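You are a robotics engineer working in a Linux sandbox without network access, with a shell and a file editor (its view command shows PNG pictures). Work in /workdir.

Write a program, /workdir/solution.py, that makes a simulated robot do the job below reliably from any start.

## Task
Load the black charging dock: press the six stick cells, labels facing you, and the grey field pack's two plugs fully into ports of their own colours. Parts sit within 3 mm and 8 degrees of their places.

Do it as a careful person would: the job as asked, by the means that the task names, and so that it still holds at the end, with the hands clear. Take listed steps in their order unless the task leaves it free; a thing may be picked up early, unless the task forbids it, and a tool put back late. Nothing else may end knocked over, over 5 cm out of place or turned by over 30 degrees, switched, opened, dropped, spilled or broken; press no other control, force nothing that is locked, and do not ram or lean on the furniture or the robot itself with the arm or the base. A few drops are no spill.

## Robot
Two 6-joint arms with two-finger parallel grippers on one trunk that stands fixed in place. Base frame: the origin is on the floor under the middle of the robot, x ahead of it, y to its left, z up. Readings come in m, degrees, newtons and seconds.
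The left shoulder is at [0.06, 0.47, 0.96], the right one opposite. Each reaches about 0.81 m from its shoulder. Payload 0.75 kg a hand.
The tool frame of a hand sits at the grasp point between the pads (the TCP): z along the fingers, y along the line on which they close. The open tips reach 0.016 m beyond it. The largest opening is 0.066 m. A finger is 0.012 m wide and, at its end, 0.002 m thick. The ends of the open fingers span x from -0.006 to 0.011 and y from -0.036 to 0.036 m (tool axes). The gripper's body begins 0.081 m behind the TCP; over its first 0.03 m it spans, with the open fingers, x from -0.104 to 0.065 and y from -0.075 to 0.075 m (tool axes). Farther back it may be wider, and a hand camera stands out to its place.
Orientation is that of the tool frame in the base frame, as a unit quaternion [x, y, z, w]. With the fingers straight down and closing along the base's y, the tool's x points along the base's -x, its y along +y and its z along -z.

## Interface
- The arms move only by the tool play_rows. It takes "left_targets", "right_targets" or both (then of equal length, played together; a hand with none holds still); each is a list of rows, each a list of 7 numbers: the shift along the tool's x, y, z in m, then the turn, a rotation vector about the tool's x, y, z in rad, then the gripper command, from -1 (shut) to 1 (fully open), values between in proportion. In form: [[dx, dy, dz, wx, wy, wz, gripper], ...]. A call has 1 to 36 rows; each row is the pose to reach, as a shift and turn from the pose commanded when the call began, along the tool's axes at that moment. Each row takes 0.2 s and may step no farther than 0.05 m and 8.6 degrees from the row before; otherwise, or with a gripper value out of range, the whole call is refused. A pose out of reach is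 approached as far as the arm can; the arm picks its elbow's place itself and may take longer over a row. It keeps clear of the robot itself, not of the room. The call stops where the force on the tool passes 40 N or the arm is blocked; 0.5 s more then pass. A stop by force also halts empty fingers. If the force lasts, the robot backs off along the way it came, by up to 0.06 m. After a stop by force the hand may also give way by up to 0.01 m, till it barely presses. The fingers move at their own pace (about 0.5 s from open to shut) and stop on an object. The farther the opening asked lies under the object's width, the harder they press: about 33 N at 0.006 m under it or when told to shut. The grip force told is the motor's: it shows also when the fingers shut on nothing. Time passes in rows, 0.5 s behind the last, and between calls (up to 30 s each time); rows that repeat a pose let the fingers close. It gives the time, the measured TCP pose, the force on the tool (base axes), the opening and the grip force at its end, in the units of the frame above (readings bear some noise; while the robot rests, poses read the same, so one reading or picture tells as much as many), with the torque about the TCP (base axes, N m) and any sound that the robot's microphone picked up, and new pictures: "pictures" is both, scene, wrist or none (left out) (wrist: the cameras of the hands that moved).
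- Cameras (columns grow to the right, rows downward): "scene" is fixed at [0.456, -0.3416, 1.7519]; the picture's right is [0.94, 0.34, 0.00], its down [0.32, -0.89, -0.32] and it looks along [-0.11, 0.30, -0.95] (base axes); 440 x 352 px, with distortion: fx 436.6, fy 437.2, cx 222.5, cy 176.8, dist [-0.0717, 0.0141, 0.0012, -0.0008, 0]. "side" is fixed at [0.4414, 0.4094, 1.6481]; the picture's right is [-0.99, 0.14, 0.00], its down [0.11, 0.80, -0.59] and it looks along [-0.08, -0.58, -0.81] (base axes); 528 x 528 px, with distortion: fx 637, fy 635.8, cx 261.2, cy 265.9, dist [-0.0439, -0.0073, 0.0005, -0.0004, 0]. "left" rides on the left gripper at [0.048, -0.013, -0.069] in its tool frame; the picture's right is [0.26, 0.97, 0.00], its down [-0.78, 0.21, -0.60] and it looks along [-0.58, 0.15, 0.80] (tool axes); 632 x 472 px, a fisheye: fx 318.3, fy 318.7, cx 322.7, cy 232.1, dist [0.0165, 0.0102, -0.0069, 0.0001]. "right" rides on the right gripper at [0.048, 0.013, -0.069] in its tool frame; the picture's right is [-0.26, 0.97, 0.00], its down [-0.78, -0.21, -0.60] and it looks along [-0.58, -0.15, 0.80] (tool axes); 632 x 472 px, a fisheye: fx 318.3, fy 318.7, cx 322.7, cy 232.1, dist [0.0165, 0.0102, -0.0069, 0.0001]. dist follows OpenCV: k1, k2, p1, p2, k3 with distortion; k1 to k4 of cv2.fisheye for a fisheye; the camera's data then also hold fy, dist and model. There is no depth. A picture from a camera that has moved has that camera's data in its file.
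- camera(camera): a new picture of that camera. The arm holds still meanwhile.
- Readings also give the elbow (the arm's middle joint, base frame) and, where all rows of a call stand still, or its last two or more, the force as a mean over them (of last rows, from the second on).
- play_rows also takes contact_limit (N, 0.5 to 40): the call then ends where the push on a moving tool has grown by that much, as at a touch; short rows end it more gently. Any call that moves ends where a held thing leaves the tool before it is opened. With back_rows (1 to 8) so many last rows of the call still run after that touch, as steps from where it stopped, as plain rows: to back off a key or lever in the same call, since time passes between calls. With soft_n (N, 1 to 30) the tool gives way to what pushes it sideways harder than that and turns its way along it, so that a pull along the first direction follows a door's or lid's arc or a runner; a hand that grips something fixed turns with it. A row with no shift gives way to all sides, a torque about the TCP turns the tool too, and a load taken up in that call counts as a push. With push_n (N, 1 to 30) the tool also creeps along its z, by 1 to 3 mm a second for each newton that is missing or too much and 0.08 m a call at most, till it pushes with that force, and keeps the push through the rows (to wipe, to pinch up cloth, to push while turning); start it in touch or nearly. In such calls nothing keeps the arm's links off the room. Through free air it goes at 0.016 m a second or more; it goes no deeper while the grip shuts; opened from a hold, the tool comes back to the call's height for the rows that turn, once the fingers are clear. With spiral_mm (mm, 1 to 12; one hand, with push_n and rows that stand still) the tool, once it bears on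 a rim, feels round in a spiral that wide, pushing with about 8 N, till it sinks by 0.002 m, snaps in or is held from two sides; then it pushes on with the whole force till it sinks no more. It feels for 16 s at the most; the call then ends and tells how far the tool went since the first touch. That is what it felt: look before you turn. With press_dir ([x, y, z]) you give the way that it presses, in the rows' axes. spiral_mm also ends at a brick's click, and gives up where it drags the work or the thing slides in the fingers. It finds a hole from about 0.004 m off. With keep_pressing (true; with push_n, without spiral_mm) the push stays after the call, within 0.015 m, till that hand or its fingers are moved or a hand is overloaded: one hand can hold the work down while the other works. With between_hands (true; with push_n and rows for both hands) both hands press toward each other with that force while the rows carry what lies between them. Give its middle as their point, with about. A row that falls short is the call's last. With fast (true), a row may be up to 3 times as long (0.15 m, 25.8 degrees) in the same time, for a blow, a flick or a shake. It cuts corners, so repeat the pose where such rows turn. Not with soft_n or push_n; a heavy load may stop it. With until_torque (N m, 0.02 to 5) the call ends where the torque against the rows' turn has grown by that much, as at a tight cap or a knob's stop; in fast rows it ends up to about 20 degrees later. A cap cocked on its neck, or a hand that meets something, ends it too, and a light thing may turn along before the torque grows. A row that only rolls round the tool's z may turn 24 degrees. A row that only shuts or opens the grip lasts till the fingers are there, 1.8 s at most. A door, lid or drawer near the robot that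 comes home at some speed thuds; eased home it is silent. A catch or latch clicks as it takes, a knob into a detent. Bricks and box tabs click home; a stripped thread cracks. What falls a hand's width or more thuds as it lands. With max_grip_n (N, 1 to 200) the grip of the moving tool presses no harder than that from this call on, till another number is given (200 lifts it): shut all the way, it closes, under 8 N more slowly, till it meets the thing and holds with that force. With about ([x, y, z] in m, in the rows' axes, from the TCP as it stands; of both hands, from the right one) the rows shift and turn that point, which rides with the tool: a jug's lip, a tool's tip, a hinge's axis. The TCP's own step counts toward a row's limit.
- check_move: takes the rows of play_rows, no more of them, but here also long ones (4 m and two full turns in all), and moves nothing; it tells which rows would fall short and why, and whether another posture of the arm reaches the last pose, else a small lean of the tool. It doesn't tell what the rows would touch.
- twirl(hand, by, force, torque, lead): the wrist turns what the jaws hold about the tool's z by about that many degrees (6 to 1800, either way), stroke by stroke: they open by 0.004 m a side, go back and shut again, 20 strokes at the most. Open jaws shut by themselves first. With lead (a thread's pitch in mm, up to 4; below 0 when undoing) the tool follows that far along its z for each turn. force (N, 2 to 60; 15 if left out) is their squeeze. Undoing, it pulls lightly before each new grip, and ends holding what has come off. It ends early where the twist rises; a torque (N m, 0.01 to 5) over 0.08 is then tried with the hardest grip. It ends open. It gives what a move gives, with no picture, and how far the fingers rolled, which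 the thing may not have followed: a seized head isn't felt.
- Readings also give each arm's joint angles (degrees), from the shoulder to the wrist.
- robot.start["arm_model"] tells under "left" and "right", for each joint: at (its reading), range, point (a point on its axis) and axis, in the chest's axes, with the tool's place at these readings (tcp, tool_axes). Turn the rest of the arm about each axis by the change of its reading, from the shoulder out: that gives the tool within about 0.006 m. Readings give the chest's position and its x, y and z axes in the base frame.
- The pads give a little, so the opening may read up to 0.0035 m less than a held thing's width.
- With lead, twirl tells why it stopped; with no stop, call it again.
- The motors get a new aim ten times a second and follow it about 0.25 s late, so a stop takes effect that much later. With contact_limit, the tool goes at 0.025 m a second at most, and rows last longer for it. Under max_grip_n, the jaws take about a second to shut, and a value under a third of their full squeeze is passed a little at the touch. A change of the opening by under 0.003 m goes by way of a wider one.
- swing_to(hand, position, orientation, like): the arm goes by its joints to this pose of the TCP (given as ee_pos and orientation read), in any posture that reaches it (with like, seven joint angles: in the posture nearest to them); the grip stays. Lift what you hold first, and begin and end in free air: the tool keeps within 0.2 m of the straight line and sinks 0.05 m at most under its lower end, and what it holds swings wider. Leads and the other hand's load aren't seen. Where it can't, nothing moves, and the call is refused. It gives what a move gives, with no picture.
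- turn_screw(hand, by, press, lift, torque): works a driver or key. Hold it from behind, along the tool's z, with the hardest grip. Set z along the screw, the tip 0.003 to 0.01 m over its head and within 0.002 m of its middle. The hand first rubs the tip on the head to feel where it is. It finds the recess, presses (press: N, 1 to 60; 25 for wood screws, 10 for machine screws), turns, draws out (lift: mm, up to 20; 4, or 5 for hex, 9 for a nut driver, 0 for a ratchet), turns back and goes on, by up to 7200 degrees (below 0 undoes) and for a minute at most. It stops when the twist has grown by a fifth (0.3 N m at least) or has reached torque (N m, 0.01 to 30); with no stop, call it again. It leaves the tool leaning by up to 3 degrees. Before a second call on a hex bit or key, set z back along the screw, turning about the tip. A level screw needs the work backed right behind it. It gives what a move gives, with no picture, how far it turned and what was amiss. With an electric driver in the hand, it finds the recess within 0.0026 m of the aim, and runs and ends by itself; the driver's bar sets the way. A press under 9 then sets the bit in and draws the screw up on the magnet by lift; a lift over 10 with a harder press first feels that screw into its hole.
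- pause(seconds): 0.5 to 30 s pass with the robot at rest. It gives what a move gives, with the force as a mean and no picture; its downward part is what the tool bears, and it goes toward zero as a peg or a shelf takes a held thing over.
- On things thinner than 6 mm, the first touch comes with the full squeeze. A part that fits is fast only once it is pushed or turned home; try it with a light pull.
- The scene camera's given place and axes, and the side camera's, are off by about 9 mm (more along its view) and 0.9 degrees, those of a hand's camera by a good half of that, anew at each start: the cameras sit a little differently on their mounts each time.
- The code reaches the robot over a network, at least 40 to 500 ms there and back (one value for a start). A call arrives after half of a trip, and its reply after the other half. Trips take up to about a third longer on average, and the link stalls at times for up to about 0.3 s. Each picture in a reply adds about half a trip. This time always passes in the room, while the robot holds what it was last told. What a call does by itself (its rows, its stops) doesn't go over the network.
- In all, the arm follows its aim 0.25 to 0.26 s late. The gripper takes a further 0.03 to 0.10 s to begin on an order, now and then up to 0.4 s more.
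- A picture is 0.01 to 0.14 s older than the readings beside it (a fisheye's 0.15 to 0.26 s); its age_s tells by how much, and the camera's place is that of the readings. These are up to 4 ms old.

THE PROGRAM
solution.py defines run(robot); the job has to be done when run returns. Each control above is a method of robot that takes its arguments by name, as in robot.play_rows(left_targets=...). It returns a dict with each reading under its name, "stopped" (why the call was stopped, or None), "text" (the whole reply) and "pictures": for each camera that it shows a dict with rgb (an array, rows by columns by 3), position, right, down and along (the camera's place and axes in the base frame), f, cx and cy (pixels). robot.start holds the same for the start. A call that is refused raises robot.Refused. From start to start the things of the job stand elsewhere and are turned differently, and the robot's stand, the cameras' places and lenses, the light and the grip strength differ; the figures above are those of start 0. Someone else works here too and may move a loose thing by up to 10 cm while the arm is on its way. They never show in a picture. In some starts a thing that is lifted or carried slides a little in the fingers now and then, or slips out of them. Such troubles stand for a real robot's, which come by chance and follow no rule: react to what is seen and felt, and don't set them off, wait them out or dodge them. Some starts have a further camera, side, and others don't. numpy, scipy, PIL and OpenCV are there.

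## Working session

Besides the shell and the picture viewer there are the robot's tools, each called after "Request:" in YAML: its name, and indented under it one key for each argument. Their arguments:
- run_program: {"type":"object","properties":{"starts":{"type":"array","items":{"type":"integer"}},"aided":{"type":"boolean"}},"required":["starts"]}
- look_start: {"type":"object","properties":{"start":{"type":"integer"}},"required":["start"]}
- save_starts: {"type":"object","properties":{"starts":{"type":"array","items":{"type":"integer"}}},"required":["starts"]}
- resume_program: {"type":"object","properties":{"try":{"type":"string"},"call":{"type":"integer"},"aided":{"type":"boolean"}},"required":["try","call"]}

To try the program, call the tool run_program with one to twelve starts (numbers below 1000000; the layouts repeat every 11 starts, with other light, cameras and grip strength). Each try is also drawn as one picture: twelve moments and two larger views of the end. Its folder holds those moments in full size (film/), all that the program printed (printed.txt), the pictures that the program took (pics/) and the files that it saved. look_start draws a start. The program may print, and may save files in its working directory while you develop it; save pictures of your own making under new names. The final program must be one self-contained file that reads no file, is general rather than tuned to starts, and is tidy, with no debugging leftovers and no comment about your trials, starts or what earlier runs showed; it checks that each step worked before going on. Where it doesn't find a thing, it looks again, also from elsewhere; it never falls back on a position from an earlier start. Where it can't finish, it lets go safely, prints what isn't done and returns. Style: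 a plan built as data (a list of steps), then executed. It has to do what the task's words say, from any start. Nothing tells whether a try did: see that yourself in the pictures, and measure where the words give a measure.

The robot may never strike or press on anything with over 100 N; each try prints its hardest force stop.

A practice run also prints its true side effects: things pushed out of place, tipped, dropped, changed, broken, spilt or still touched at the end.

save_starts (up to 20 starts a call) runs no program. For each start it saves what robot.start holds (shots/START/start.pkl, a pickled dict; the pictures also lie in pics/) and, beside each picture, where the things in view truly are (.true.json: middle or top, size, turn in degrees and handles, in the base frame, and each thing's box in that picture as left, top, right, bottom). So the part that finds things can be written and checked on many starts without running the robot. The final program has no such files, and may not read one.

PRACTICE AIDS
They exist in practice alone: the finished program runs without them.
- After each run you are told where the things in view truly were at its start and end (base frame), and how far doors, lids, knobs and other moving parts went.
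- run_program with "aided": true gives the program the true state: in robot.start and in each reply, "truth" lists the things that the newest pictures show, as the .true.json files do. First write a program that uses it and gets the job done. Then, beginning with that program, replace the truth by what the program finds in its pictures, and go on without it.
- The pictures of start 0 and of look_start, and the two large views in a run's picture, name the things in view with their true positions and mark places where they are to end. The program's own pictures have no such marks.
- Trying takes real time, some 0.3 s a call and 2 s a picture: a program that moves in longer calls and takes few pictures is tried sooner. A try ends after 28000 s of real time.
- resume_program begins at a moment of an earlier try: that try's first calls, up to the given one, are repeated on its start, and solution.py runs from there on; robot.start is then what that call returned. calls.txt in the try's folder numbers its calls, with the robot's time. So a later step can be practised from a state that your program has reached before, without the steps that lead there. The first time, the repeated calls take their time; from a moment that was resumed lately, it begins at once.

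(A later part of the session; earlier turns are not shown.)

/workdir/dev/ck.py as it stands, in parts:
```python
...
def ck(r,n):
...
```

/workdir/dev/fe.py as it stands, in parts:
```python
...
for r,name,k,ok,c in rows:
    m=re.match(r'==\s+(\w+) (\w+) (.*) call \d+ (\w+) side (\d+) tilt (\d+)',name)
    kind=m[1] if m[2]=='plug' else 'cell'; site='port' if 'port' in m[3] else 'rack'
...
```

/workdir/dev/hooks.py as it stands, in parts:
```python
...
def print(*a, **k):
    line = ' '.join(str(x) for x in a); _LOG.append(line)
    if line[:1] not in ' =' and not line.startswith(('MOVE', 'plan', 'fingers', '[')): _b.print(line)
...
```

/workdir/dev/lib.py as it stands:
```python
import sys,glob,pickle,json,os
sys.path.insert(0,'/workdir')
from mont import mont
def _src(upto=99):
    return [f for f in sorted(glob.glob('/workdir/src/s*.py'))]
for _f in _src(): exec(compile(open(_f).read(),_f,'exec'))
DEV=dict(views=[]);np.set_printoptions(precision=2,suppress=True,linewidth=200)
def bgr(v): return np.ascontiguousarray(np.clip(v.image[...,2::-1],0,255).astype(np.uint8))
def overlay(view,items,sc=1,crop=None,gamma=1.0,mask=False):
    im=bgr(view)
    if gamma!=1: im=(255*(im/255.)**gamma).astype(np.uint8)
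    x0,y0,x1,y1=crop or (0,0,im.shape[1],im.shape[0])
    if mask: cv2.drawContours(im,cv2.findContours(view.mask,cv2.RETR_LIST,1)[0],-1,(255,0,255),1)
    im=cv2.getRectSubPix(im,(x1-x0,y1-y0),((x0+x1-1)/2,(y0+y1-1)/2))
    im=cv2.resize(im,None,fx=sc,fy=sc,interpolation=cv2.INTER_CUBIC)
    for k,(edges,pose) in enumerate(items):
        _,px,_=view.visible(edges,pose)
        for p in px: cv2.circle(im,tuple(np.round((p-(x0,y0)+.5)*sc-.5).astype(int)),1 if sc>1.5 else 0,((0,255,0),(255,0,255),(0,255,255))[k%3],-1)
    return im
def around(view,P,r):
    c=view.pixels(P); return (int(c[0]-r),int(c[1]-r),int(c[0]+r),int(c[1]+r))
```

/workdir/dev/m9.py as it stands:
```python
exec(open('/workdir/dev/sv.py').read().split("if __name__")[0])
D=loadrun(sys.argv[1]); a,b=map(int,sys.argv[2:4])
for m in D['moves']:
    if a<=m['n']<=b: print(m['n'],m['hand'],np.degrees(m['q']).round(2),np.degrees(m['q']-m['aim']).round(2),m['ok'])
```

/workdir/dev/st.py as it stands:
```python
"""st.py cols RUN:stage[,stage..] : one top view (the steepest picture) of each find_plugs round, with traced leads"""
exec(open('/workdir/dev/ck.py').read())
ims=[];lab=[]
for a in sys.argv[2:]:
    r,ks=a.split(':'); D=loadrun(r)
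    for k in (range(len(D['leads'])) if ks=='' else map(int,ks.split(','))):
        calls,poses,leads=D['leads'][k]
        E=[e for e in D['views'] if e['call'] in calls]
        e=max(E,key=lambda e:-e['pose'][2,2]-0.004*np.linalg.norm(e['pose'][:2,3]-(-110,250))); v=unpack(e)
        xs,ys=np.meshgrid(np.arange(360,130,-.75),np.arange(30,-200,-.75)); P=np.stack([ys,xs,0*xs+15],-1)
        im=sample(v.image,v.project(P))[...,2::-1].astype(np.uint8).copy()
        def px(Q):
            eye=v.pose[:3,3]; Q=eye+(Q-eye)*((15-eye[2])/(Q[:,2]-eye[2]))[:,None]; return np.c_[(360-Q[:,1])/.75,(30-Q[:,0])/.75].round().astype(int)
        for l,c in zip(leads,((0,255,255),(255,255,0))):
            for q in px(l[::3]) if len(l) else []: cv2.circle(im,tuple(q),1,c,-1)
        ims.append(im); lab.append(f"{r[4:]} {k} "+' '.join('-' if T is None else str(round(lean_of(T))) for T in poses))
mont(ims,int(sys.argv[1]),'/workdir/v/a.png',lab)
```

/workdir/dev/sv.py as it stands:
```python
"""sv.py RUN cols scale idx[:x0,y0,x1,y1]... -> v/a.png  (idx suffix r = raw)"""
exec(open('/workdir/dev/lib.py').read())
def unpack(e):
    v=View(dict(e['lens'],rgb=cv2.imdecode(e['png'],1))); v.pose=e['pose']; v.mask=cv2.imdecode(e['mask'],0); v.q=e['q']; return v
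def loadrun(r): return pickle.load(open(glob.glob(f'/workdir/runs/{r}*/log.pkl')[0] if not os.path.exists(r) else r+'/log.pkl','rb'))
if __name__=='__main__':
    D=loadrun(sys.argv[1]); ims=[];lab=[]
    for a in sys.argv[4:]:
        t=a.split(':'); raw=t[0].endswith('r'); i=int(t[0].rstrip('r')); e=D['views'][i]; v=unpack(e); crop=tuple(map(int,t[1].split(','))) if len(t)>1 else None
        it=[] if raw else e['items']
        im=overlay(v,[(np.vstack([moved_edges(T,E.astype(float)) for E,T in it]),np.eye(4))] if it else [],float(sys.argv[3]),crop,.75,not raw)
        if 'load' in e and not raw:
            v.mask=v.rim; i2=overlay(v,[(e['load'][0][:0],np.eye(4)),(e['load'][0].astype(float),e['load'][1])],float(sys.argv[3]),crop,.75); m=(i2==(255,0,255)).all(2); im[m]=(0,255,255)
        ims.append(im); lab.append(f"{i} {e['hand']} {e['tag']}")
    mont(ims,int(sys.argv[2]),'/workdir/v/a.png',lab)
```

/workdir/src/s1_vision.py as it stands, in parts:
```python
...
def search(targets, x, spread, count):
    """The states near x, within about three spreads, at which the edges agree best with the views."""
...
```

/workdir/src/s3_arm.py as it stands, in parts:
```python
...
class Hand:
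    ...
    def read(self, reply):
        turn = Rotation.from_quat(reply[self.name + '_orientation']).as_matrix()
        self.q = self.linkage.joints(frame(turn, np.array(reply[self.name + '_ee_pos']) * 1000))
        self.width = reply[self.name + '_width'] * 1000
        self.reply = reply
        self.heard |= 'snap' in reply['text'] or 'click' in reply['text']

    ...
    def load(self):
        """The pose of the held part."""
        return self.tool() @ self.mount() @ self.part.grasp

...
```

```bash
cd /workdir; cat > dev/m10.py <<'E'
exec(open('/workdir/dev/ck.py').read())
E
cat dev/ck.py | head -30; python3 dev/m9.py 019_start66 437 462; grep -A1 -B12 'found no way into slot 2' runs/019_start80/dev.txt | cut -c1-220 | head -24; sed -n 110,116p runs/019_start80/dev.txt | cut -c1-220
```

```text
"""helpers to load a checkpoint offline: ck(run, call) -> bench, move"""
exec(open('/workdir/dev/sv.py').read().split("\nif __name__")[0])
import io,time
def cks(r): return pickle.load(open(glob.glob(f'/workdir/runs/{r}*/ck2.pkl')[0],'rb'))
def ck(r,n):
    d=[d for d in cks(r) if d['n']==n][0]
    class U(pickle.Unpickler):
        def persistent_load(self,k): return None if k in('robot','none') else globals()[k[4:]]
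    b,m=U(io.BytesIO(d['data'])).load(); b.views=[]
    for p in b.cells+b.plugs:
        p.edges,p.box,p.pinches,p.probes=SHAPES[p.kind]; p.__dict__.setdefault('lead',np.zeros((0,3))); p.__dict__.setdefault('drawn',0); p.back_off=30 if p.kind in HUE else 70
    new={s.name:s for s in PLUG_SITES}; b.sites=[new.get(s.name,s) for s in b.sites]
    for p in b.plugs: p.site=p.site and new[p.site.name]; p.failures=[f for f in p.failures if isinstance(f,np.ndarray)]
    if not hasattr(b,'homes'):
        b.homes={}; first=[d for d in cks(r) if b'plug' in d['data']]
        for d in cks(r):
            b0,m0=U(io.BytesIO(d['data'])).load()
            if m0.part.kind not in HUE:
                b.homes={p.kind:Site('the table','table',(*p.pose[:2,3],2),(p.kind,),tuple(heading_of(p.pose)+np.arange(-60,61,30))) for p in b0.plugs if p.pose is not None and lean_of(p.pose)<20}; break
    return b,m
def plug_cks(r): return [d['n'] for d in cks(r) if ck(r,d['n'])[1].part.kind not in HUE]
def retrace(b,r,n,D=None):
    """trace both leads from the views of the round before checkpoint n"""
    D=D or loadrun(r); prev=max(d['n'] for d in cks(r) if d['n']<n)
    E=[e for e in D['views'] if prev<e['call']<=n and e['width']>60 and 'load' not in e]; V=[unpack(e) for e in E]; e2m={id(v):e['mount'] for v,e in zip(V,E)}
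    V=[v for v in V if any(p.pose is not None and np.linalg.norm(v.pose[:3,3]-p.pose[:3,3])<235 and unit(carry(p.pose,(0,0,12))-v.pose[:3,3])@(v.pose@inverse(e2m[id(v)])@spin(Y,-12))[:3,2]>0.995 for p in b.plugs)][-16:]
    for p in b.plugs: p.lead=trace_lead(b,p,V) if p.pose is not None and V else np.zeros((0,3))
    return V
def desc(b,m):
    t=m.part.pose@m.grasp.tool
438 right [ 67.24  40.3   72.23 -61.83  59.06  95.92] [ 0.01  0.24  1.01  0.08 -0.16  0.11] True
439 right [ 67.22  40.23  72.39 -61.9   58.85  95.97] [-0.01  0.18  1.16 -0.15 -0.37  0.16] True
440 right [ 67.23  40.32  72.2  -61.35  58.97  95.81] [-0.    0.26  0.97  0.29 -0.26  0.01] True
441 right [ 67.24  40.33  72.22 -61.37  58.96  95.85] [ 0.01  0.27  1.    0.3  -0.29  0.05] True
442 right [ 67.25  40.39  72.1  -61.33  59.1   95.75] [ 0.02 -0.02  0.88  0.34 -0.15 -0.06] True
443 right [ 67.24  40.32  72.25 -61.39  58.9   96.29] [-0.04 -0.3   1.    0.08 -0.08 -0.01] True
444 right [ 67.27  40.37  72.15 -61.32  59.2   95.46] [ 0.11 -0.23  0.81  0.16 -0.41  0.36] True
445 right [ 67.28  40.41  72.1  -61.31  59.27  95.55] [-0.11 -0.18  0.85  0.16  0.12 -0.44] True
446 right [ 67.33  40.48  72.05 -61.49  59.35  95.02] [ 0.06 -0.2   0.69 -0.06 -0.46  0.3 ] True
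447 right [ 67.3   40.42  72.07 -61.31  59.23  95.45] [-0.33 -0.28  0.84  0.06 -0.05 -0.29] True
448 right [ 67.4   40.43  72.1  -61.47  59.5   94.49] [-0.07 -0.28  0.72 -0.2  -0.5   0.14] True
449 right [ 67.44  40.42  72.14 -61.48  59.52  95.05] [-0.43 -0.23  0.9  -0.27  0.18 -0.55] True
450 right [ 67.47  40.51  72.01 -61.44  59.72  95.07] [-0.07 -0.21  0.61 -0.3  -0.23  0.62] True
451 right [ 67.46  40.45  72.13 -61.49  59.49  95.49] [-0.43 -0.28  0.9  -0.35  0.36 -0.5 ] True
452 right [ 67.45  40.47  71.98 -61.24  59.57  94.85] [ 0.   -0.29  0.57 -0.11 -0.22  0.13] True
453 right [ 67.45  40.45  71.98 -61.14  59.33  95.81] [-0.36 -0.23  0.77  0.06  0.39 -0.55] True
454 right [ 67.48  40.56  71.82 -61.22  59.49  95.54] [ 0.26 -0.19  0.41  0.02 -0.19  0.57] True
455 right [ 67.47  40.55  71.86 -61.25  59.37  95.86] [-0.09 -0.21  0.66  0.13  0.57 -0.78] True
456 right [ 67.46  40.49  72.02 -61.5   59.22  95.61] [ 0.6  -0.37  0.6  -0.06 -0.39  0.5 ] True
457 right [ 67.43  40.51  71.99 -61.5   59.16  96.51] [ 0.2  -0.17  0.81  0.1   0.48 -0.38] True
458 right [ 67.35  40.58  71.84 -61.48  59.07  95.52] [ 0.9  -0.26  0.41  0.21 -0.47  0.28] True
459 right [ 67.2   40.64  71.82 -61.64  58.86  96.62] [ 0.31 -0.12  0.64  0.2   0.3  -0.5 ] True
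460 right [ 66.96  40.61  71.94 -61.82  58.77  95.93] [ 0.78 -0.35  0.51  0.02 -0.65  0.46] True
461 right [ 66.87  40.65  71.93 -61.93  58.51  97.08] [ 0.13 -0.16  0.73 -0.08  0.06 -0.25] True
462 right [ 66.83  40.61  72.   -61.96  58.4   96.49] [ 0.65 -0.37  0.55 -0.22 -0.86  0.72] True
  [v45 c157] right lock True 136/223 [ 0.22 -0.06 -0.01][-0.43 -0.66  0.28] load [61]/[65] [-0.27 -1.34  0.55][ 0.45 -0.44  0.25] at [-132.61   80.12   34.87]
  [v46 c160] right lock True 228/256 [-0.15 -0.06  0.05][ 0.42  1.02 -1.07] load [47]/[65] [0.46 0.28 0.03][ 0.85 -0.1  -0.07] at [-132.57   16.65   46.41]
  [v47 c162] right lock True 205/230 [-0.06 -0.1   0.05][-0.05 -0.08 -0.4 ] load [50]/[66] [-0.02 -0.48  0.03][ 0.3  -0.08 -0.58] at [-128.78   17.18   30.18]
    feel [ 0.02 -0.35  7.87] [-0.08 -1.02  0.2   0.03  0.1   0.01] None 0 -0.7 1.0
  [v48 c170] right lock True 206/231 [ 0.02  0.05 -0.03][-0.01 -0.15 -0.12] load [50]/[66] [ 0.05 -0.44 -0.11][ 0.25  0.02 -0.34] at [-128.79   17.75   30.15]
    feel [-0.36 -0.2   7.78] [-0.21 -1.08  0.26  0.48 -0.07  0.06] None 0 -0.7 1.0
  [v49 c178] right lock True 202/227 [-0.05 -0.04 -0.04][-0.04  0.22 -0.2 ] load [51]/[65] [ 0.09  0.15 -0.05][ 0.18  0.1  -0.32] at [-129.96   17.14   30.16]
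    feel [ 1.97 -1.91  7.79] [-0.05 -0.97  0.15  0.02 -0.02  0.2 ] None 0 -0.7 1.0
  [v50 c186] right lock True 201/225 [-0.02 -0.03  0.06][ 0.18 -0.07 -0.25] load [50]/[65] [0.2  0.14 0.01][-0.02  0.12 -0.04] at [-129.66   18.25   28.96]
    feel [-1.68 -0.85  7.77] [ 0.   -0.98  0.07  0.02  0.01  0.48] None 0 -0.7 1.0
  [v51 c194] right lock True 202/224 [-0.06 -0.05  0.02][ 0.    0.09 -0.16] load [50]/[65] [ 0.22 -0.25 -0.16][ 0.16  0.19 -0.22] at [-128.46   16.95   29.84]
    feel [ 1.08 -0.39  8.09] [ 0.01 -1.15  0.17 -0.11 -0.12  0.37] None 0 -0.7 1.0
Setback: the red cell found no way into slot 2.
  [v52 c203] right lock True 51/61 [-0.25 -0.23 -0.39][-1.42 -0.51  0.54] load [56]/[61] [ 0.41 -0.7   0.19][0.35 0.07 1.2 ] at [-134.28   17.98   39.21]
  [v53 c205] right lock True 61/75 [-0.   -0.07 -0.05][-0.12 -0.    0.06] load [39]/[44] [0.38 0.3  0.12][-0.16  0.05  0.28] at [-129.19   19.02   30.84]
    feel [-1.86  0.69  7.32] [ 0.2  -1.05  0.68 -0.24 -0.21  0.01] None 0 -0.7 1.0
  [v54 c213] right lock True 61/75 [-0.03 -0.04 -0.09][-0.27 -0.12  0.07] load [40]/[45] [0.38 0.12 0.08][-0.11  0.04  0.17] at [-129.32   19.28   30.55]
    feel [-2.42  1.    7.13] [ 0.2  -0.78  0.27 -0.24  0.16  0.11] None 0 -0.7 1.0
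  [v55 c221] right lock True 57/70 [-0.05 -0.06 -0.09][-0.31 -0.16  0.14] load [34]/[39] [0.39 0.24 0.07][-0.12  0.01  0.17] at [-130.55   18.19   28.25]
    feel [-1.21  0.95  7.01] [ 0.22 -0.77  0.29 -0.31  0.13 -0.17] None 0 -0.7 1.0
  [v56 c229] right lock True 60/73 [-0.05 -0.07 -0.01][-0.08  0.25  0.12] load [37]/[42] [0.27 0.12 0.09][-0.02 -0.01  0.05] at [-129.03   18.95   29.03]
    feel [-2.72  0.92  7.2 ] [ 0.23 -0.87  0.46 -0.24 -0.06  0.06] None 0 -0.7 1.0
  [v57 c237] right lock True 60/73 [ 0.02  0.   -0.11][-0.34 -0.24 -0.11] load [36]/[40] [0.29 0.2  0.09][-0.06 -0.01  0.09] at [-130.12   19.46   29.54]
    feel [0.24 0.9  6.84] [ 0.15 -0.8   0.22 -0.   -0.07  0.01] None 0 -0.7 1.0
==  red cell slot 2 call 147 right side 180 tilt 40 7.0 10 hazard 0 t 480.8
  [v44 c149] right lock True 122/189 [-0.48  0.46 -0.27][0.05 0.41 2.09]
    confirm 0.8 [ 0.   -0.   -0.03 -0.07  0.28 -0.88]
    grasp error [-1.   -0.74  0.26]
    width 11.1
  [v45 c157] right lock True 136/223 [ 0.22 -0.06 -0.01][-0.43 -0.66  0.28] load [61]/[65] [-0.27 -1.34  0.55][ 0.45 -0.44  0.25] at [-132.61   80.12   34.87]
  [v46 c160] right lock True 228/256 [-0.15 -0.06  0.05][ 0.42  1.02 -1.07] load [47]/[65] [0.46 0.28 0.03][ 0.85 -0.1  -0.07] at [-132.57   16.65   46.41]
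```

```bash
cd /workdir; cat > dev/m11.py <<'E'
exec(open('/workdir/dev/sv.py').read().split("if __name__")[0])
D=loadrun(sys.argv[1]); a,b=map(int,sys.argv[2:4])
for i in range(a,b):
    e=D['views'][i]; s=e['state']; print(i,e['call'],e['hand'],e['ok'],s[4:7].round(1),round(np.degrees(s[7]),2),s[:3].round(1),round(np.degrees(s[3]),2),np.degrees(s[26:32]).round(1),s[41:44].round(1))
E
python3 dev/m11.py 019_start80 0 70 | awk 'NR<12 || NR%3==0 || (NR>42&&NR<54)'; sed -n 1,40p runs/019_start80/dev.txt | cut -c1-130; python3 dev/sv.py 019_start80 3 1 44 46 47 52 53 58
```

```text
0 13 right True [0. 0. 0.] -0.0 [ 576.7 -231.1  875.3] -2.06 [ 0.2 -0.6 -0.5  0.5 -2.2 -1.2] [-1.7  2.3 -7.7]
1 15 right True [0. 0. 0.] -0.0 [ 580.2 -229.8  872.3] -1.44 [ 0.1 -0.4 -0.1  0.5 -3.  -2. ] [-1.7  2.4 -7.7]
2 18 right True [-0.  0.  0.] 0.0 [ 585.2 -227.2  870.5] -0.66 [-0.2 -0.2 -0.2  0.7 -3.6 -2.9] [-1.6  2.3 -7.7]
3 21 right True [-0. -0.  0.] 0.0 [ 585.4 -227.   870.6] -0.62 [-0.3 -0.1 -0.3  0.8 -3.5 -3. ] [-1.6  2.3 -7.7]
4 13 right True [-130.8  -13.6    0. ] 0.2 [ 585.4 -226.9  870.5] -0.63 [-0.3 -0.1 -0.3  0.8 -3.5 -3. ] [-1.6  2.3 -7.7]
5 15 right True [-130.8  -13.6   -0.1] 0.19 [ 585.2 -227.   870.2] -0.58 [-0.3 -0.1 -0.2  0.9 -3.6 -3.1] [-1.6  2.3 -7.7]
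6 18 right True [-130.8  -13.6   -0.1] 0.16 [ 585.7 -226.7  869.7] -0.55 [-0.3 -0.  -0.3  0.9 -3.6 -3.1] [-1.6  2.3 -7.7]
7 21 right True [-130.8  -13.7   -0.1] 0.17 [ 585.7 -226.6  869.7] -0.53 [-0.3  0.  -0.4  0.9 -3.6 -3.2] [-1.6  2.3 -7.7]
8 26 left True [-130.6  -13.7   -0.2] 0.33 [ 582.  -218.2  871. ] 0.47 [ 0.6 -0.1 -0.4  0.9 -3.5 -3.3] [-1.7  2.3 -7.7]
9 28 left True [-130.6  -13.6   -0.2] 0.45 [ 581.3 -214.2  872.6] 1.09 [ 0.9 -0.1 -0.7  0.9 -3.3 -3.6] [-1.7  2.3 -7.7]
10 30 left True [-130.8  -13.6   -0.3] 0.47 [ 581.7 -212.4  874.4] 1.55 [ 1.  -0.2 -0.8  1.  -3.2 -4. ] [-1.8  2.3 -7.7]
11 32 left True [-130.9  -13.6   -0.4] 0.49 [ 581.9 -212.   874.9] 1.61 [ 1.1 -0.2 -0.9  0.9 -3.2 -4. ] [-1.8  2.3 -7.7]
14 40 right True [-130.8  -13.6   -0.4] 0.5 [ 581.1 -212.4  875.1] 1.54 [ 1.1 -0.3 -0.8  1.  -3.1 -4. ] [-1.7  2.3 -7.7]
17 47 right True [-130.8  -13.8   -0.4] 0.49 [ 581.7 -212.3  874. ] 1.58 [ 1.  -0.1 -1.   1.1 -3.1 -4.1] [-1.7  2.3 -7.7]
20 54 right True [-130.9  -13.8   -0.4] 0.46 [ 581.3 -213.1  873.7] 1.51 [ 0.9 -0.2 -0.8  1.1 -3.1 -4.1] [-1.8  2.3 -7.7]
23 62 right True [-131.   -13.8   -0.4] 0.44 [ 581.1 -213.6  872.8] 1.5 [ 0.9 -0.1 -0.7  1.1 -3.2 -4. ] [-1.8  2.2 -7.8]
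26 68 right True [-131.1  -13.8   -0.3] 0.51 [ 580.1 -214.8  872.3] 1.27 [ 0.9 -0.3 -0.4  1.  -3.3 -3.7] [-1.6  2.2 -7.7]
29 75 right False [-131.3  -13.8   -0.3] 0.51 [ 578.7 -216.5  872.3] 0.66 [ 1.  -0.4 -0.3  0.9 -3.3 -3.2] [-1.2  2.2 -7.7]
32 82 right True [-131.4  -13.9   -0.3] 0.57 [ 578.9 -216.8  871.8] 0.6 [ 1.  -0.3 -0.2  0.9 -3.4 -3.2] [-1.2  2.2 -7.7]
35 94 right True [-131.4  -13.9   -0.2] 0.59 [ 578.3 -216.8  872.2] 0.54 [ 1.  -0.4 -0.2  0.9 -3.3 -3.1] [-1.1  2.2 -7.6]
38 115 right True [-131.4  -13.9   -0.2] 0.6 [ 578.8 -216.4  872.4] 0.59 [ 1.  -0.3 -0.3  0.9 -3.3 -3.2] [-1.2  2.2 -7.6]
41 129 right True [-131.5  -13.9   -0.3] 0.6 [ 579.5 -216.1  872.1] 0.59 [ 0.9 -0.2 -0.4  0.9 -3.4 -3.2] [-1.1  2.1 -7.6]
42 131 right True [-131.5  -13.9   -0.3] 0.6 [ 579.6 -216.1  872.1] 0.6 [ 0.9 -0.2 -0.4  0.9 -3.4 -3.2] [-1.1  2.1 -7.6]
43 147 right True [-131.5  -13.9   -0.3] 0.6 [ 579.6 -216.1  872.1] 0.6 [ 0.9 -0.2 -0.4  0.9 -3.4 -3.2] [-1.1  2.1 -7.6]
44 149 right True [-131.5  -13.9   -0.2] 0.59 [ 579.5 -215.9  872.2] 0.63 [ 1.  -0.2 -0.4  0.9 -3.4 -3.3] [-1.1  2.2 -7.6]
45 157 right True [-131.5  -13.9   -0.2] 0.61 [ 579.5 -215.9  872.1] 0.63 [ 0.9 -0.2 -0.4  0.9 -3.4 -3.3] [-1.1  2.2 -7.6]
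46 160 right True [-131.5  -13.9   -0.2] 0.61 [ 579.6 -215.9  872. ] 0.62 [ 0.9 -0.2 -0.4  0.9 -3.4 -3.3] [-1.1  2.1 -7.6]
47 162 right True [-131.5  -13.9   -0.2] 0.6 [ 579.7 -215.9  872. ] 0.61 [ 0.9 -0.2 -0.4  0.9 -3.4 -3.3] [-1.1  2.1 -7.6]
48 170 right True [-131.5  -13.9   -0.2] 0.6 [ 579.7 -215.9  872. ] 0.62 [ 0.9 -0.2 -0.4  0.9 -3.4 -3.3] [-1.1  2.1 -7.6]
49 178 right True [-131.6  -13.9   -0.3] 0.6 [ 579.8 -215.9  872. ] 0.62 [ 0.9 -0.2 -0.4  0.9 -3.4 -3.3] [-1.1  2.1 -7.6]
50 186 right True [-131.6  -13.9   -0.3] 0.59 [ 579.8 -215.9  872.1] 0.62 [ 0.9 -0.2 -0.4  0.9 -3.4 -3.3] [-1.1  2.1 -7.6]
51 194 right True [-131.6  -13.9   -0.3] 0.59 [ 579.9 -215.9  872.1] 0.62 [ 0.9 -0.2 -0.4  0.9 -3.4 -3.3] [-1.   2.1 -7.6]
52 203 right True [-131.6  -13.9   -0.3] 0.59 [ 580.  -215.8  872. ] 0.62 [ 0.9 -0.2 -0.4  0.9 -3.4 -3.4] [-1.   2.1 -7.6]
53 205 right True [-131.6  -13.9   -0.3] 0.59 [ 580.  -215.8  872. ] 0.63 [ 0.9 -0.2 -0.4  0.9 -3.4 -3.4] [-1.   2.1 -7.6]
56 229 right True [-131.6  -13.9   -0.3] 0.59 [ 580.1 -215.8  872. ] 0.63 [ 0.9 -0.2 -0.5  0.9 -3.4 -3.4] [-1.   2.1 -7.6]
59 247 right True [-131.6  -13.9   -0.3] 0.63 [ 579.9 -216.   872.1] 0.64 [ 0.9 -0.2 -0.4  1.  -3.4 -3.4] [-1.1  2.1 -7.6]
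62 270 right True [-131.6  -13.9   -0.3] 0.64 [ 579.9 -215.9  872.3] 0.64 [ 0.9 -0.2 -0.4  1.  -3.4 -3.5] [-1.   2.1 -7.6]
65 277 right True [-131.7  -13.9   -0.3] 0.66 [ 579.9 -216.   872.3] 0.64 [ 0.9 -0.2 -0.4  1.  -3.4 -3.5] [-1.   2.1 -7.6]
68 285 left True [-131.8  -13.9   -0.3] 0.67 [ 579.5 -215.1  872.4] 0.75 [ 1.  -0.3 -0.4  1.  -3.4 -3.5] [-1.   2.1 -7.6]
fingers [88] [88]
  [v0 c13] right lock True 273/277 [-1.38  4.79 -0.52][-10.33   1.17  -2.99]
  [v1 c15] right lock True 202/211 [-0.04  0.28 -0.42][ 1.04 -1.19  0.16]
  [v2 c18] right lock True 275/277 [-0.75 -0.43 -0.23][ 1.03  0.74 -2.33]
  [v3 c21] right lock True 247/253 [ 0.04 -0.13 -0.2 ][-0.42 -0.51  0.29]
  [v4 c13] right lock True 297/318 [0.05 0.03 0.03][ 0.13 -0.12  0.06]
  [v5 c15] right lock True 212/300 [ 0.02  0.06 -0.08][0.16 0.46 0.03]
  [v6 c18] right lock True 285/353 [-0.13 -0.   -0.02][0.08 0.96 0.06]
  [v7 c21] right lock True 252/320 [-0.01 -0.11 -0.1 ][-0.23 -0.25  0.09]
fingers [88] [88]
  [v8 c26] left lock True 273/318 [ 0.97  0.8  -0.57][17.    9.45 21.14]
  [v9 c28] left lock True 157/220 [-0.04  0.36  0.35][-3.55  0.48  1.96]
  [v10 c30] left lock True 200/352 [-0.66 -0.41 -0.68][-2.65  3.4  -4.54]
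  [v11 c32] left lock True 267/329 [0.24 0.06 0.12][ 0.3  -1.72  0.46]
    cell red 0 -0.054 ('red', 270) -0.063 729
  [v12 c36] right lock True 180/237 [0.02 0.02 0.01][ 0.51 -0.04  0.36]
    cell red 0 -0.072 ('red', 270) -0.1 961
  [v13 c38] right lock True 197/210 [-0.05  0.05 -0.18][ 0.11 -0.14  1.06]
    cell red 270 -0.084 ('red', 90) -0.112 1194
  [v14 c40] right lock True 230/266 [ 0.    0.08 -0.07][ 0.22 -0.41  0.27]
    cell red 270 -0.106 ('red', 0) -0.114 1425
    present 0.35
    cell blue 90 0.232 ('blue', 270) 0.141 1484
    present 0.66
    cell blue 90 -0.052 ('blue', 0) -0.053 1465
  [v15 c42] right lock True 293/393 [ 0.04 -0.22  0.27][0.28 0.94 0.09]
    cell blue 90 -0.046 ('blue', 270) -0.074 1696
  [v16 c45] right lock True 243/284 [-0.06 -0.   -0.15][ 0.08 -0.2   0.77]
    cell blue 90 -0.055 ('blue', 270) -0.075 1932
  [v17 c47] right lock True 232/314 [ 0.03 -0.07  0.04][ 0.94 -0.02  0.02]
    cell blue 90 -0.074 ('blue', 0) -0.084 2162
    present 0.39
    cell red 180 0.394 ('red', 90) 0.391 2109
  [v18 c49] right lock True 290/369 [0.07 0.05 0.2 ][-0.1   0.45 -0.52]
    cell red 180 0.389 ('red', 90) 0.385 2335
  [v19 c52] right lock True 263/306 [-0.12  0.09 -0.13][ 0.34 -0.17  1.07]
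    cell red 180 0.391 ('red', 90) 0.386 2571
  [v20 c54] right lock True 242/325 [ 0.09  0.01 -0.02][ 0.09 -0.15 -0.21]
    cell red 180 0.413 ('red', 90) 0.389 2801
    present 0.77
```

View /workdir/v/a.png

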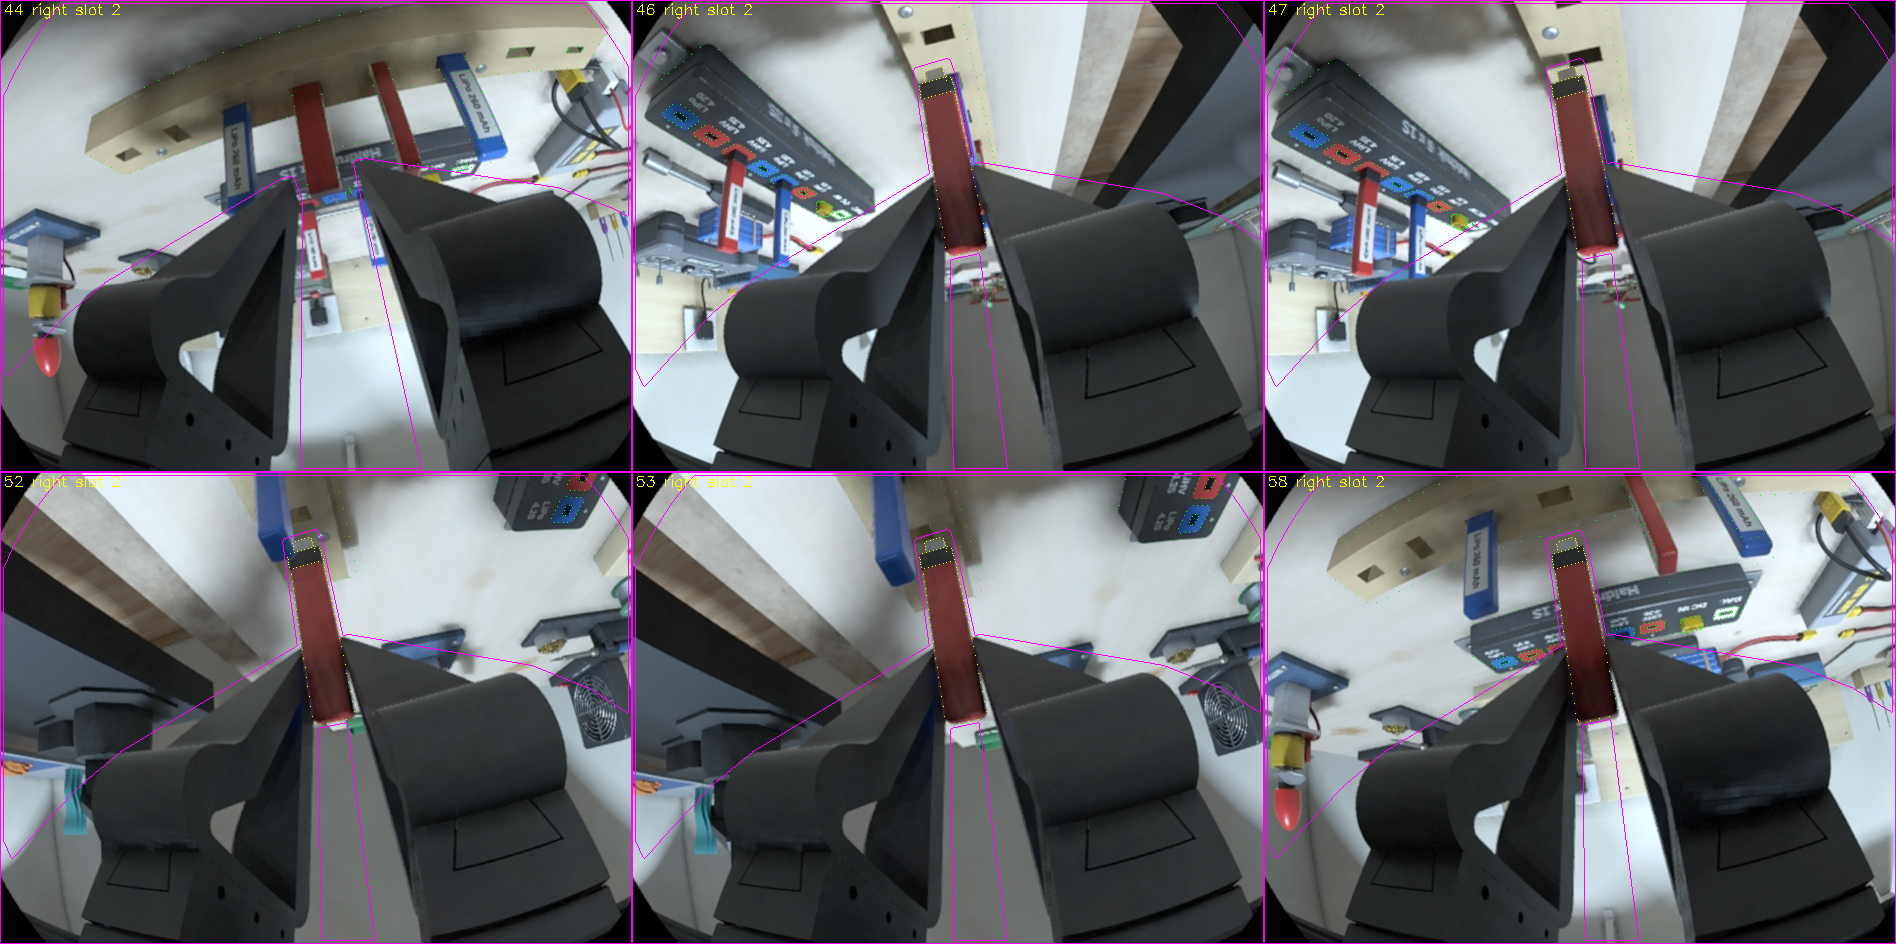

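```bash
cd /workdir; cat > dev/m12.py <<'E'
exec(open('/workdir/dev/sv.py').read().split("if __name__")[0])
import re
for f in sorted(glob.glob('/workdir/runs/01[6-9]*/log.pkl')):
    D=pickle.load(open(f,'rb')); s=D['views'][11]['state']
    sw=[]
    name=''
    for l in open(f.replace('log.pkl','dev.txt')):
        if l.startswith('=='): name=l.split()[1][0]+l.split()[2][0]+re.search(r'side (\d+)',l)[1]; k=0
        m=re.search(r'load \[(\d+)\]/\[(\d+)\] \[(.*?)\]\[(.*?)\]',l)
        if m:
            r=[float(x) for x in m[3].split()]; t=[float(x) for x in m[4].split()]
            if abs(r[1])>6 or np.linalg.norm(t)>3.5: sw.append(f'{name}#{k}:{r[1]:.0f},{t[0]:.0f},{t[2]:.0f}({m[1]}/{m[2]})')
            k+=1
    print(f.split('/')[-2],s[4:7].round(1),*sw)
E
python3 dev/m12.py
```

```text
016_start33 [-135.5  -13.7   -0.3]
016_start34 [-135.7  -13.6   -0.2]
016_start36 [-135.3  -13.9   -0.4]
016_start39 [-135.7  -13.7   -0. ]
016_start40 [-135.6  -13.7   -0.3]
016_start42 [-135.4  -13.7   -0.2]
017_start46 [-135.4  -13.8   -0.3]
017_start47 [-135.6  -13.7   -0.3]
017_start49 [-135.8  -13.8   -0.4] wp180#1:-6,1,-2(45/58)
017_start52 [-135.4  -13.8   -0.4]
017_start53 [-135.6  -13.7   -0.2] wp0#0:22,3,4(39/55)
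017_start54 [-135.6  -13.6   -0.2]
018_start55 [-135.4  -13.7   -0.4]
018_start56 [-135.8  -13.7   -0.2]
018_start58 [-135.5  -13.7   -0.3] wp180#5:-14,-4,6(36/56)
018_start59 [-135.4  -13.8   -0.4] wp0#0:4,2,4(46/63)
018_start61 [-135.8  -13.6   -0. ]
018_start62 [-135.4  -13.6   -0.5]
019_start65 [-135.5  -13.7   -0.3] yp270#0:55,4,5(32/44)
019_start66 [-135.5  -13.6   -0.4] yp0#0:20,0,5(44/54) yp0#7:24,1,-6(44/50) yp180#0:9,-0,3(36/51)
019_start69 [-135.7  -13.7   -0.2] wp90#1:14,-1,4(37/47)
019_start70 [-135.3  -13.7   -0.5] rc90#1:-1,0,4(54/59)
019_start77 [-135.4  -13.7   -0.4]
019_start80 [-130.9  -13.6   -0.4] wp180#0:-22,0,-1(31/48)
```

```bash
cd /workdir; python3 dev/st.py 6 019_start65:0,1,2,3,4,5,6,7,9 019_start66:0,1,2,3,4,5,6,7,8
```

```text
(no output)
```

View /workdir/v/a.png

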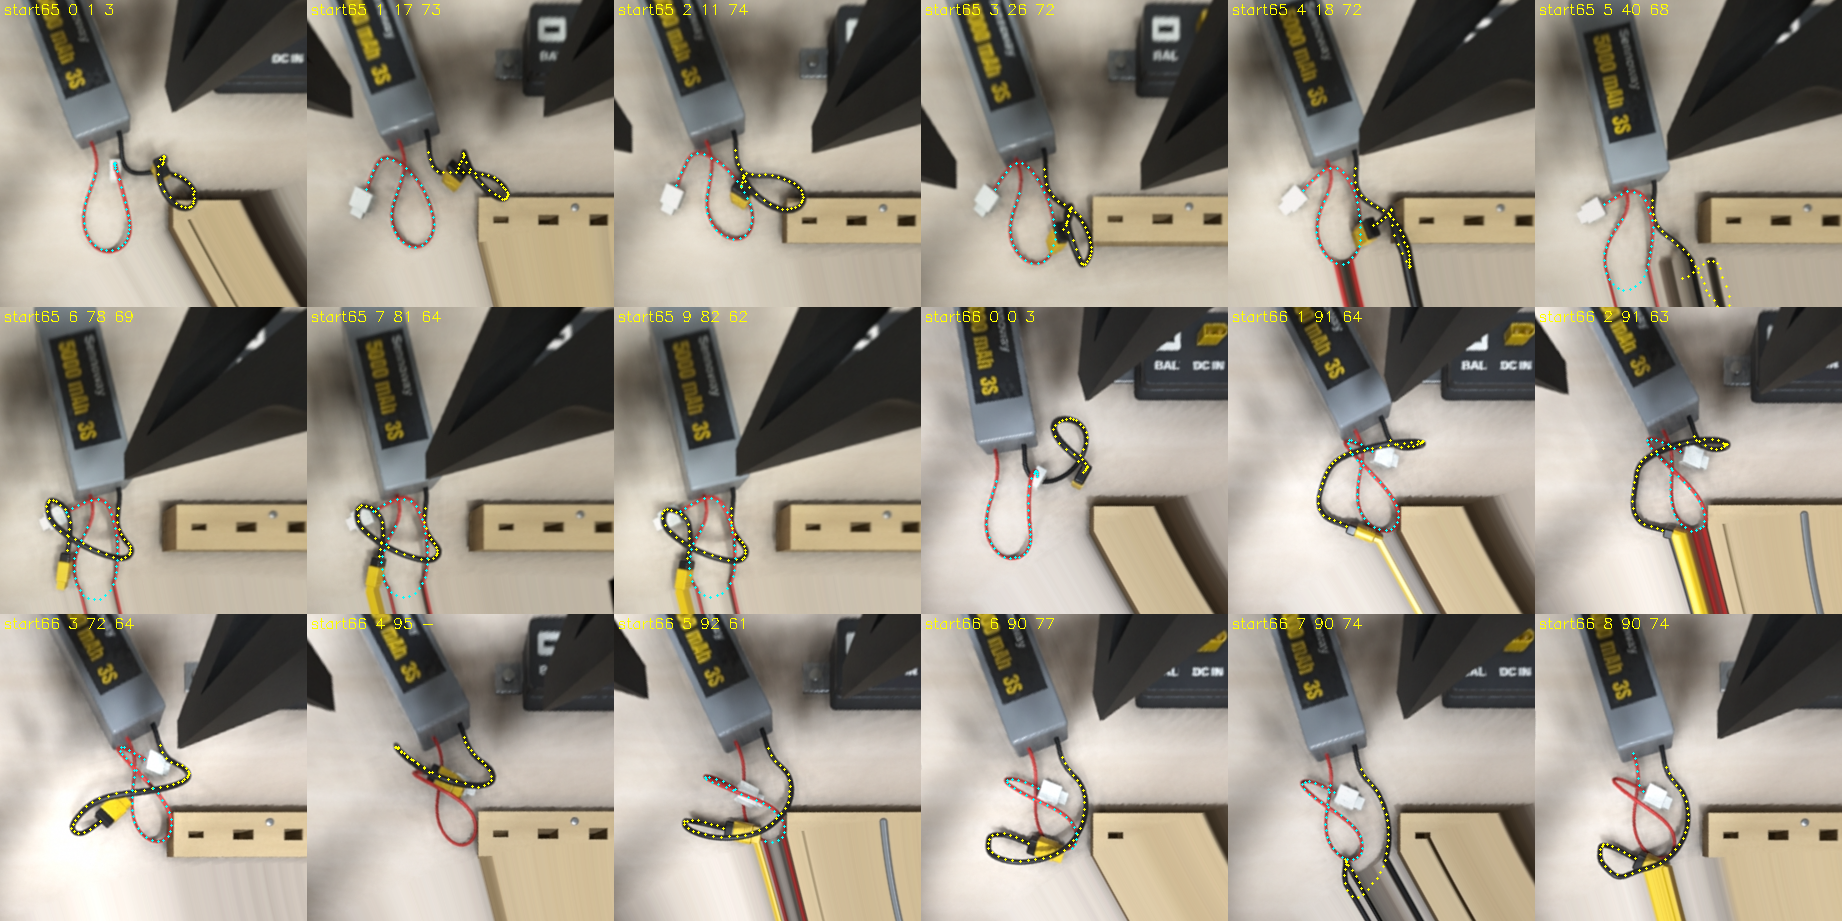

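```bash
cd /workdir; cat dev/why.py dev/why3.py dev/q6.py; grep '^==.*plug' runs/019_start66/dev.txt runs/017_start54/dev.txt runs/019_start77/dev.txt runs/019_start69/dev.txt| cut -c1-150
```

```text
"""why.py RUN:call:plug ... : why grasps fail at the source"""
exec(open('/workdir/dev/ck.py').read())
for a in sys.argv[1:]:
    r,c,k=a.split(':'); b,m=ck(r,int(c)); p=b.plugs[int(k)]
    print(a,p.kind,'nose',p.pose[:3,3].round(),'x',p.pose[:3,0].round(2),'y',p.pose[:3,1].round(2),'z',p.pose[:3,2].round(2),'bench',b.calibration.state[:2].round())
    P=Planner(b,[p]); src=P.start[P.parts.index(p)]
    for i,g in enumerate(P.grasps[p.kind]):
        tilt=round(180-lean_of(g.tool)); tool=p.pose@g.tool
        sl=[round(min(h.slack(t) for t in (tool,tool@shift(0,0,-70),shift(0,0,30)@tool))) for h in b.hands]
        cl=b.clearance(b.hands[0],tool,g.width+10,but=p)
        goals=[ (P.spots[j][0].name[4:9]+str(P.spots[j][1]),''.join(h.name[0] for h in b.hands if P.stance(p.kind,j,i,h)<np.inf)) for j in P.goals if P.spots[j][0].on!='table' and P.room(p.kind,j,i,4)[0]<np.inf]
        if cl>-3 and tilt%10==0 or cl>-3 and tilt>45: print('  s',g.side,'t',tilt,'d',g.pad[2],'slack',sl,'clear',round(cl,1),'hz',round(hazard(b,p,g),2),[x for x in goals if x[1]])
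"""why3.py RUN:call:plug[:leadidx] : checkpoint + poses of a later find_plugs"""
exec(open('/workdir/dev/ck.py').read())
def later(r,c,li=-1):
    b,m=ck(r,c); D=loadrun(r); _,poses,leads=D['leads'][li]
    for p,T,l in zip(b.plugs,poses,leads):
        if p.docked(): p.lead=l; continue
        p.pose,p.lead,p.site=T,l,None
        if T is None: continue
        for site, turn in b.free_spots(p):
            off = untwist(inverse(b.seat(site, turn)) @ T)
            if np.linalg.norm(off[3:5]) < 2.5 and off[5] < sitting_height(site) and np.linalg.norm(off[:3]) < (0.4 if site.on == 'rack' else 0.2): p.site,p.turn=site,turn
    return b
if __name__=='__main__':
  for a in sys.argv[1:]:
    r,c,k,*li=a.split(':'); b=later(r,int(c),int(li[0]) if li else -1); p=b.plugs[int(k)]
    print(a,p.kind,p.site and p.site.name,'nose',p.pose[:3,3].round(),'x',p.pose[:3,0].round(2),'y',p.pose[:3,1].round(2),'z',p.pose[:3,2].round(2),'bench',b.calibration.state[:2].round())
    P=Planner(b,[p]); src=P.start[P.parts.index(p)]
    for i,g in enumerate(P.grasps[p.kind]):
        tilt=round(180-lean_of(g.tool)); tool=p.pose@g.tool
        sl=[round(min(h.slack(t) for t in (tool,tool@shift(0,0,-70),shift(0,0,30)@tool))) for h in b.hands]
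        cl=b.clearance(b.hands[0],tool,g.width+10,but=p)
        goals=[ (P.spots[j][0].name[4:9]+str(P.spots[j][1]),''.join(h.name[0] for h in b.hands if P.stance(p.kind,j,i,h)<np.inf)) for j in P.goals if P.spots[j][0].on!='table' and P.room(p.kind,j,i,4)[0]<np.inf]
        if cl>-3 and tilt%10==0 or cl>-3 and tilt>35: print('  s',g.side,'t',tilt,'d',g.pad[2],'slack',sl,'clear',round(cl,1),'hz',round(hazard(b,p,g),2),round(P.room(p.kind,src,i,10)[0],1),[x for x in goals if x[1]])
"""q6.py RUN... : plug_move on every plug checkpoint"""
exec(open('/workdir/dev/ck.py').read())
import builtins; _p=print
def print(*a,**k):
    if a and a[0]!='plan': _p(*a,**k)
old=pickle.load(open('/workdir/dev/leads.pkl','rb'))
for r in sys.argv[1:]:
    for n in plug_cks(r):
        b,m=ck(r,n); t=time.time()
        if r<'016':
            if (r,n) not in old: continue
            for p,l in zip(b.plugs,old[r,n]): p.lead=l
        for p in b.plugs: p.drawn=min(p.drawn,1); p.failures=[]
        W=waiting(b.plugs); ms=plug_move(b,W)
        print(r,n,[(p.kind[0],p.pose[:3,3].round().astype(int).tolist(),round(lean_of(p.pose))) for p in W],round(time.time()-t),[desc(b,m) for m in ms],flush=True)
runs/019_start66/dev.txt:==  yellow plug the wide spare slot call 324 right side 0 tilt 40 10.0 10 hazard 0.0 t 816.5
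runs/019_start66/dev.txt:==  yellow plug pull call 527 left side 0 tilt 91 8.0 16 hazard 1.15 t 1209.8
runs/019_start66/dev.txt:==  yellow plug pull call 565 left side 0 tilt 88 8.0 16 hazard 1.62 t 1353.9
runs/019_start66/dev.txt:==  yellow plug the table call 625 left side 180 tilt 40 10.0 10 hazard 0.64 t 1592.7
runs/019_start66/dev.txt:==  yellow plug pull call 834 left side 0 tilt 45 8.0 16 hazard 0.02 t 2619.9
runs/019_start66/dev.txt:==  yellow plug pull call 875 left side 0 tilt 45 8.0 16 hazard 0.13 t 2792.2
runs/019_start66/dev.txt:==  yellow plug pull call 912 left side 0 tilt 81 8.0 16 hazard 0.12 t 2937.1
runs/019_start66/dev.txt:==  yellow plug pull call 949 left side 0 tilt 81 8.0 16 hazard 0.02 t 3079.2
runs/019_start66/dev.txt:==  yellow plug pull call 986 left side 0 tilt 63 8.0 16 hazard 0.01 t 3227.7
runs/017_start54/dev.txt:==  white plug pull call 309 left side 0 tilt 52 8.0 16 hazard 0.02 t 894.5
runs/017_start54/dev.txt:==  yellow plug the wide spare slot call 381 left side 0 tilt 15 10.0 10 hazard 0.0 t 1248.5
runs/017_start54/dev.txt:==  yellow plug the yellow port call 439 right side 0 tilt 55 10.0 10 hazard 0.0 t 1406.6
runs/017_start54/dev.txt:==  white plug the table call 494 left side 0 tilt 90 15.0 10 hazard 0.0 t 1613.4
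runs/017_start54/dev.txt:==  white plug the white port call 530 left side 0 tilt 55 15.0 10 hazard 0.0 t 1737.3
runs/019_start77/dev.txt:==  yellow plug the wide spare slot call 315 right side 0 tilt 40 10.0 10 hazard 0.0 t 866.0
runs/019_start77/dev.txt:==  yellow plug the yellow port call 378 right side 0 tilt 55 10.0 10 hazard 0.0 t 1101.8
runs/019_start77/dev.txt:==  white plug the narrow spare slot call 461 right side 180 tilt 45 10.0 10 hazard 0.37 t 1310.5
runs/019_start77/dev.txt:==  white plug the table call 510 left side 0 tilt 90 12.3 10 hazard 0.0 t 1516.0
runs/019_start77/dev.txt:==  white plug the narrow spare slot call 546 left side 270 tilt 40 10.0 10 hazard 0.25 t 1633.7
runs/019_start77/dev.txt:==  white plug the white port call 607 left side 0 tilt 55 10.0 10 hazard 0.0 t 1798.6
runs/019_start69/dev.txt:==  yellow plug the wide spare slot call 334 right side 0 tilt 30 10.0 10 hazard 0.0 t 769.2
runs/019_start69/dev.txt:==  yellow plug the yellow port call 413 right side 0 tilt 55 10.0 10 hazard 0.0 t 1006.7
runs/019_start69/dev.txt:==  white plug the narrow spare slot call 480 left side 90 tilt 45 10.0 10 hazard 0.37 t 1199.5
runs/019_start69/dev.txt:==  white plug the white port call 536 right side 180 tilt 55 10.0 10 hazard 0.0 t 1364.9
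```

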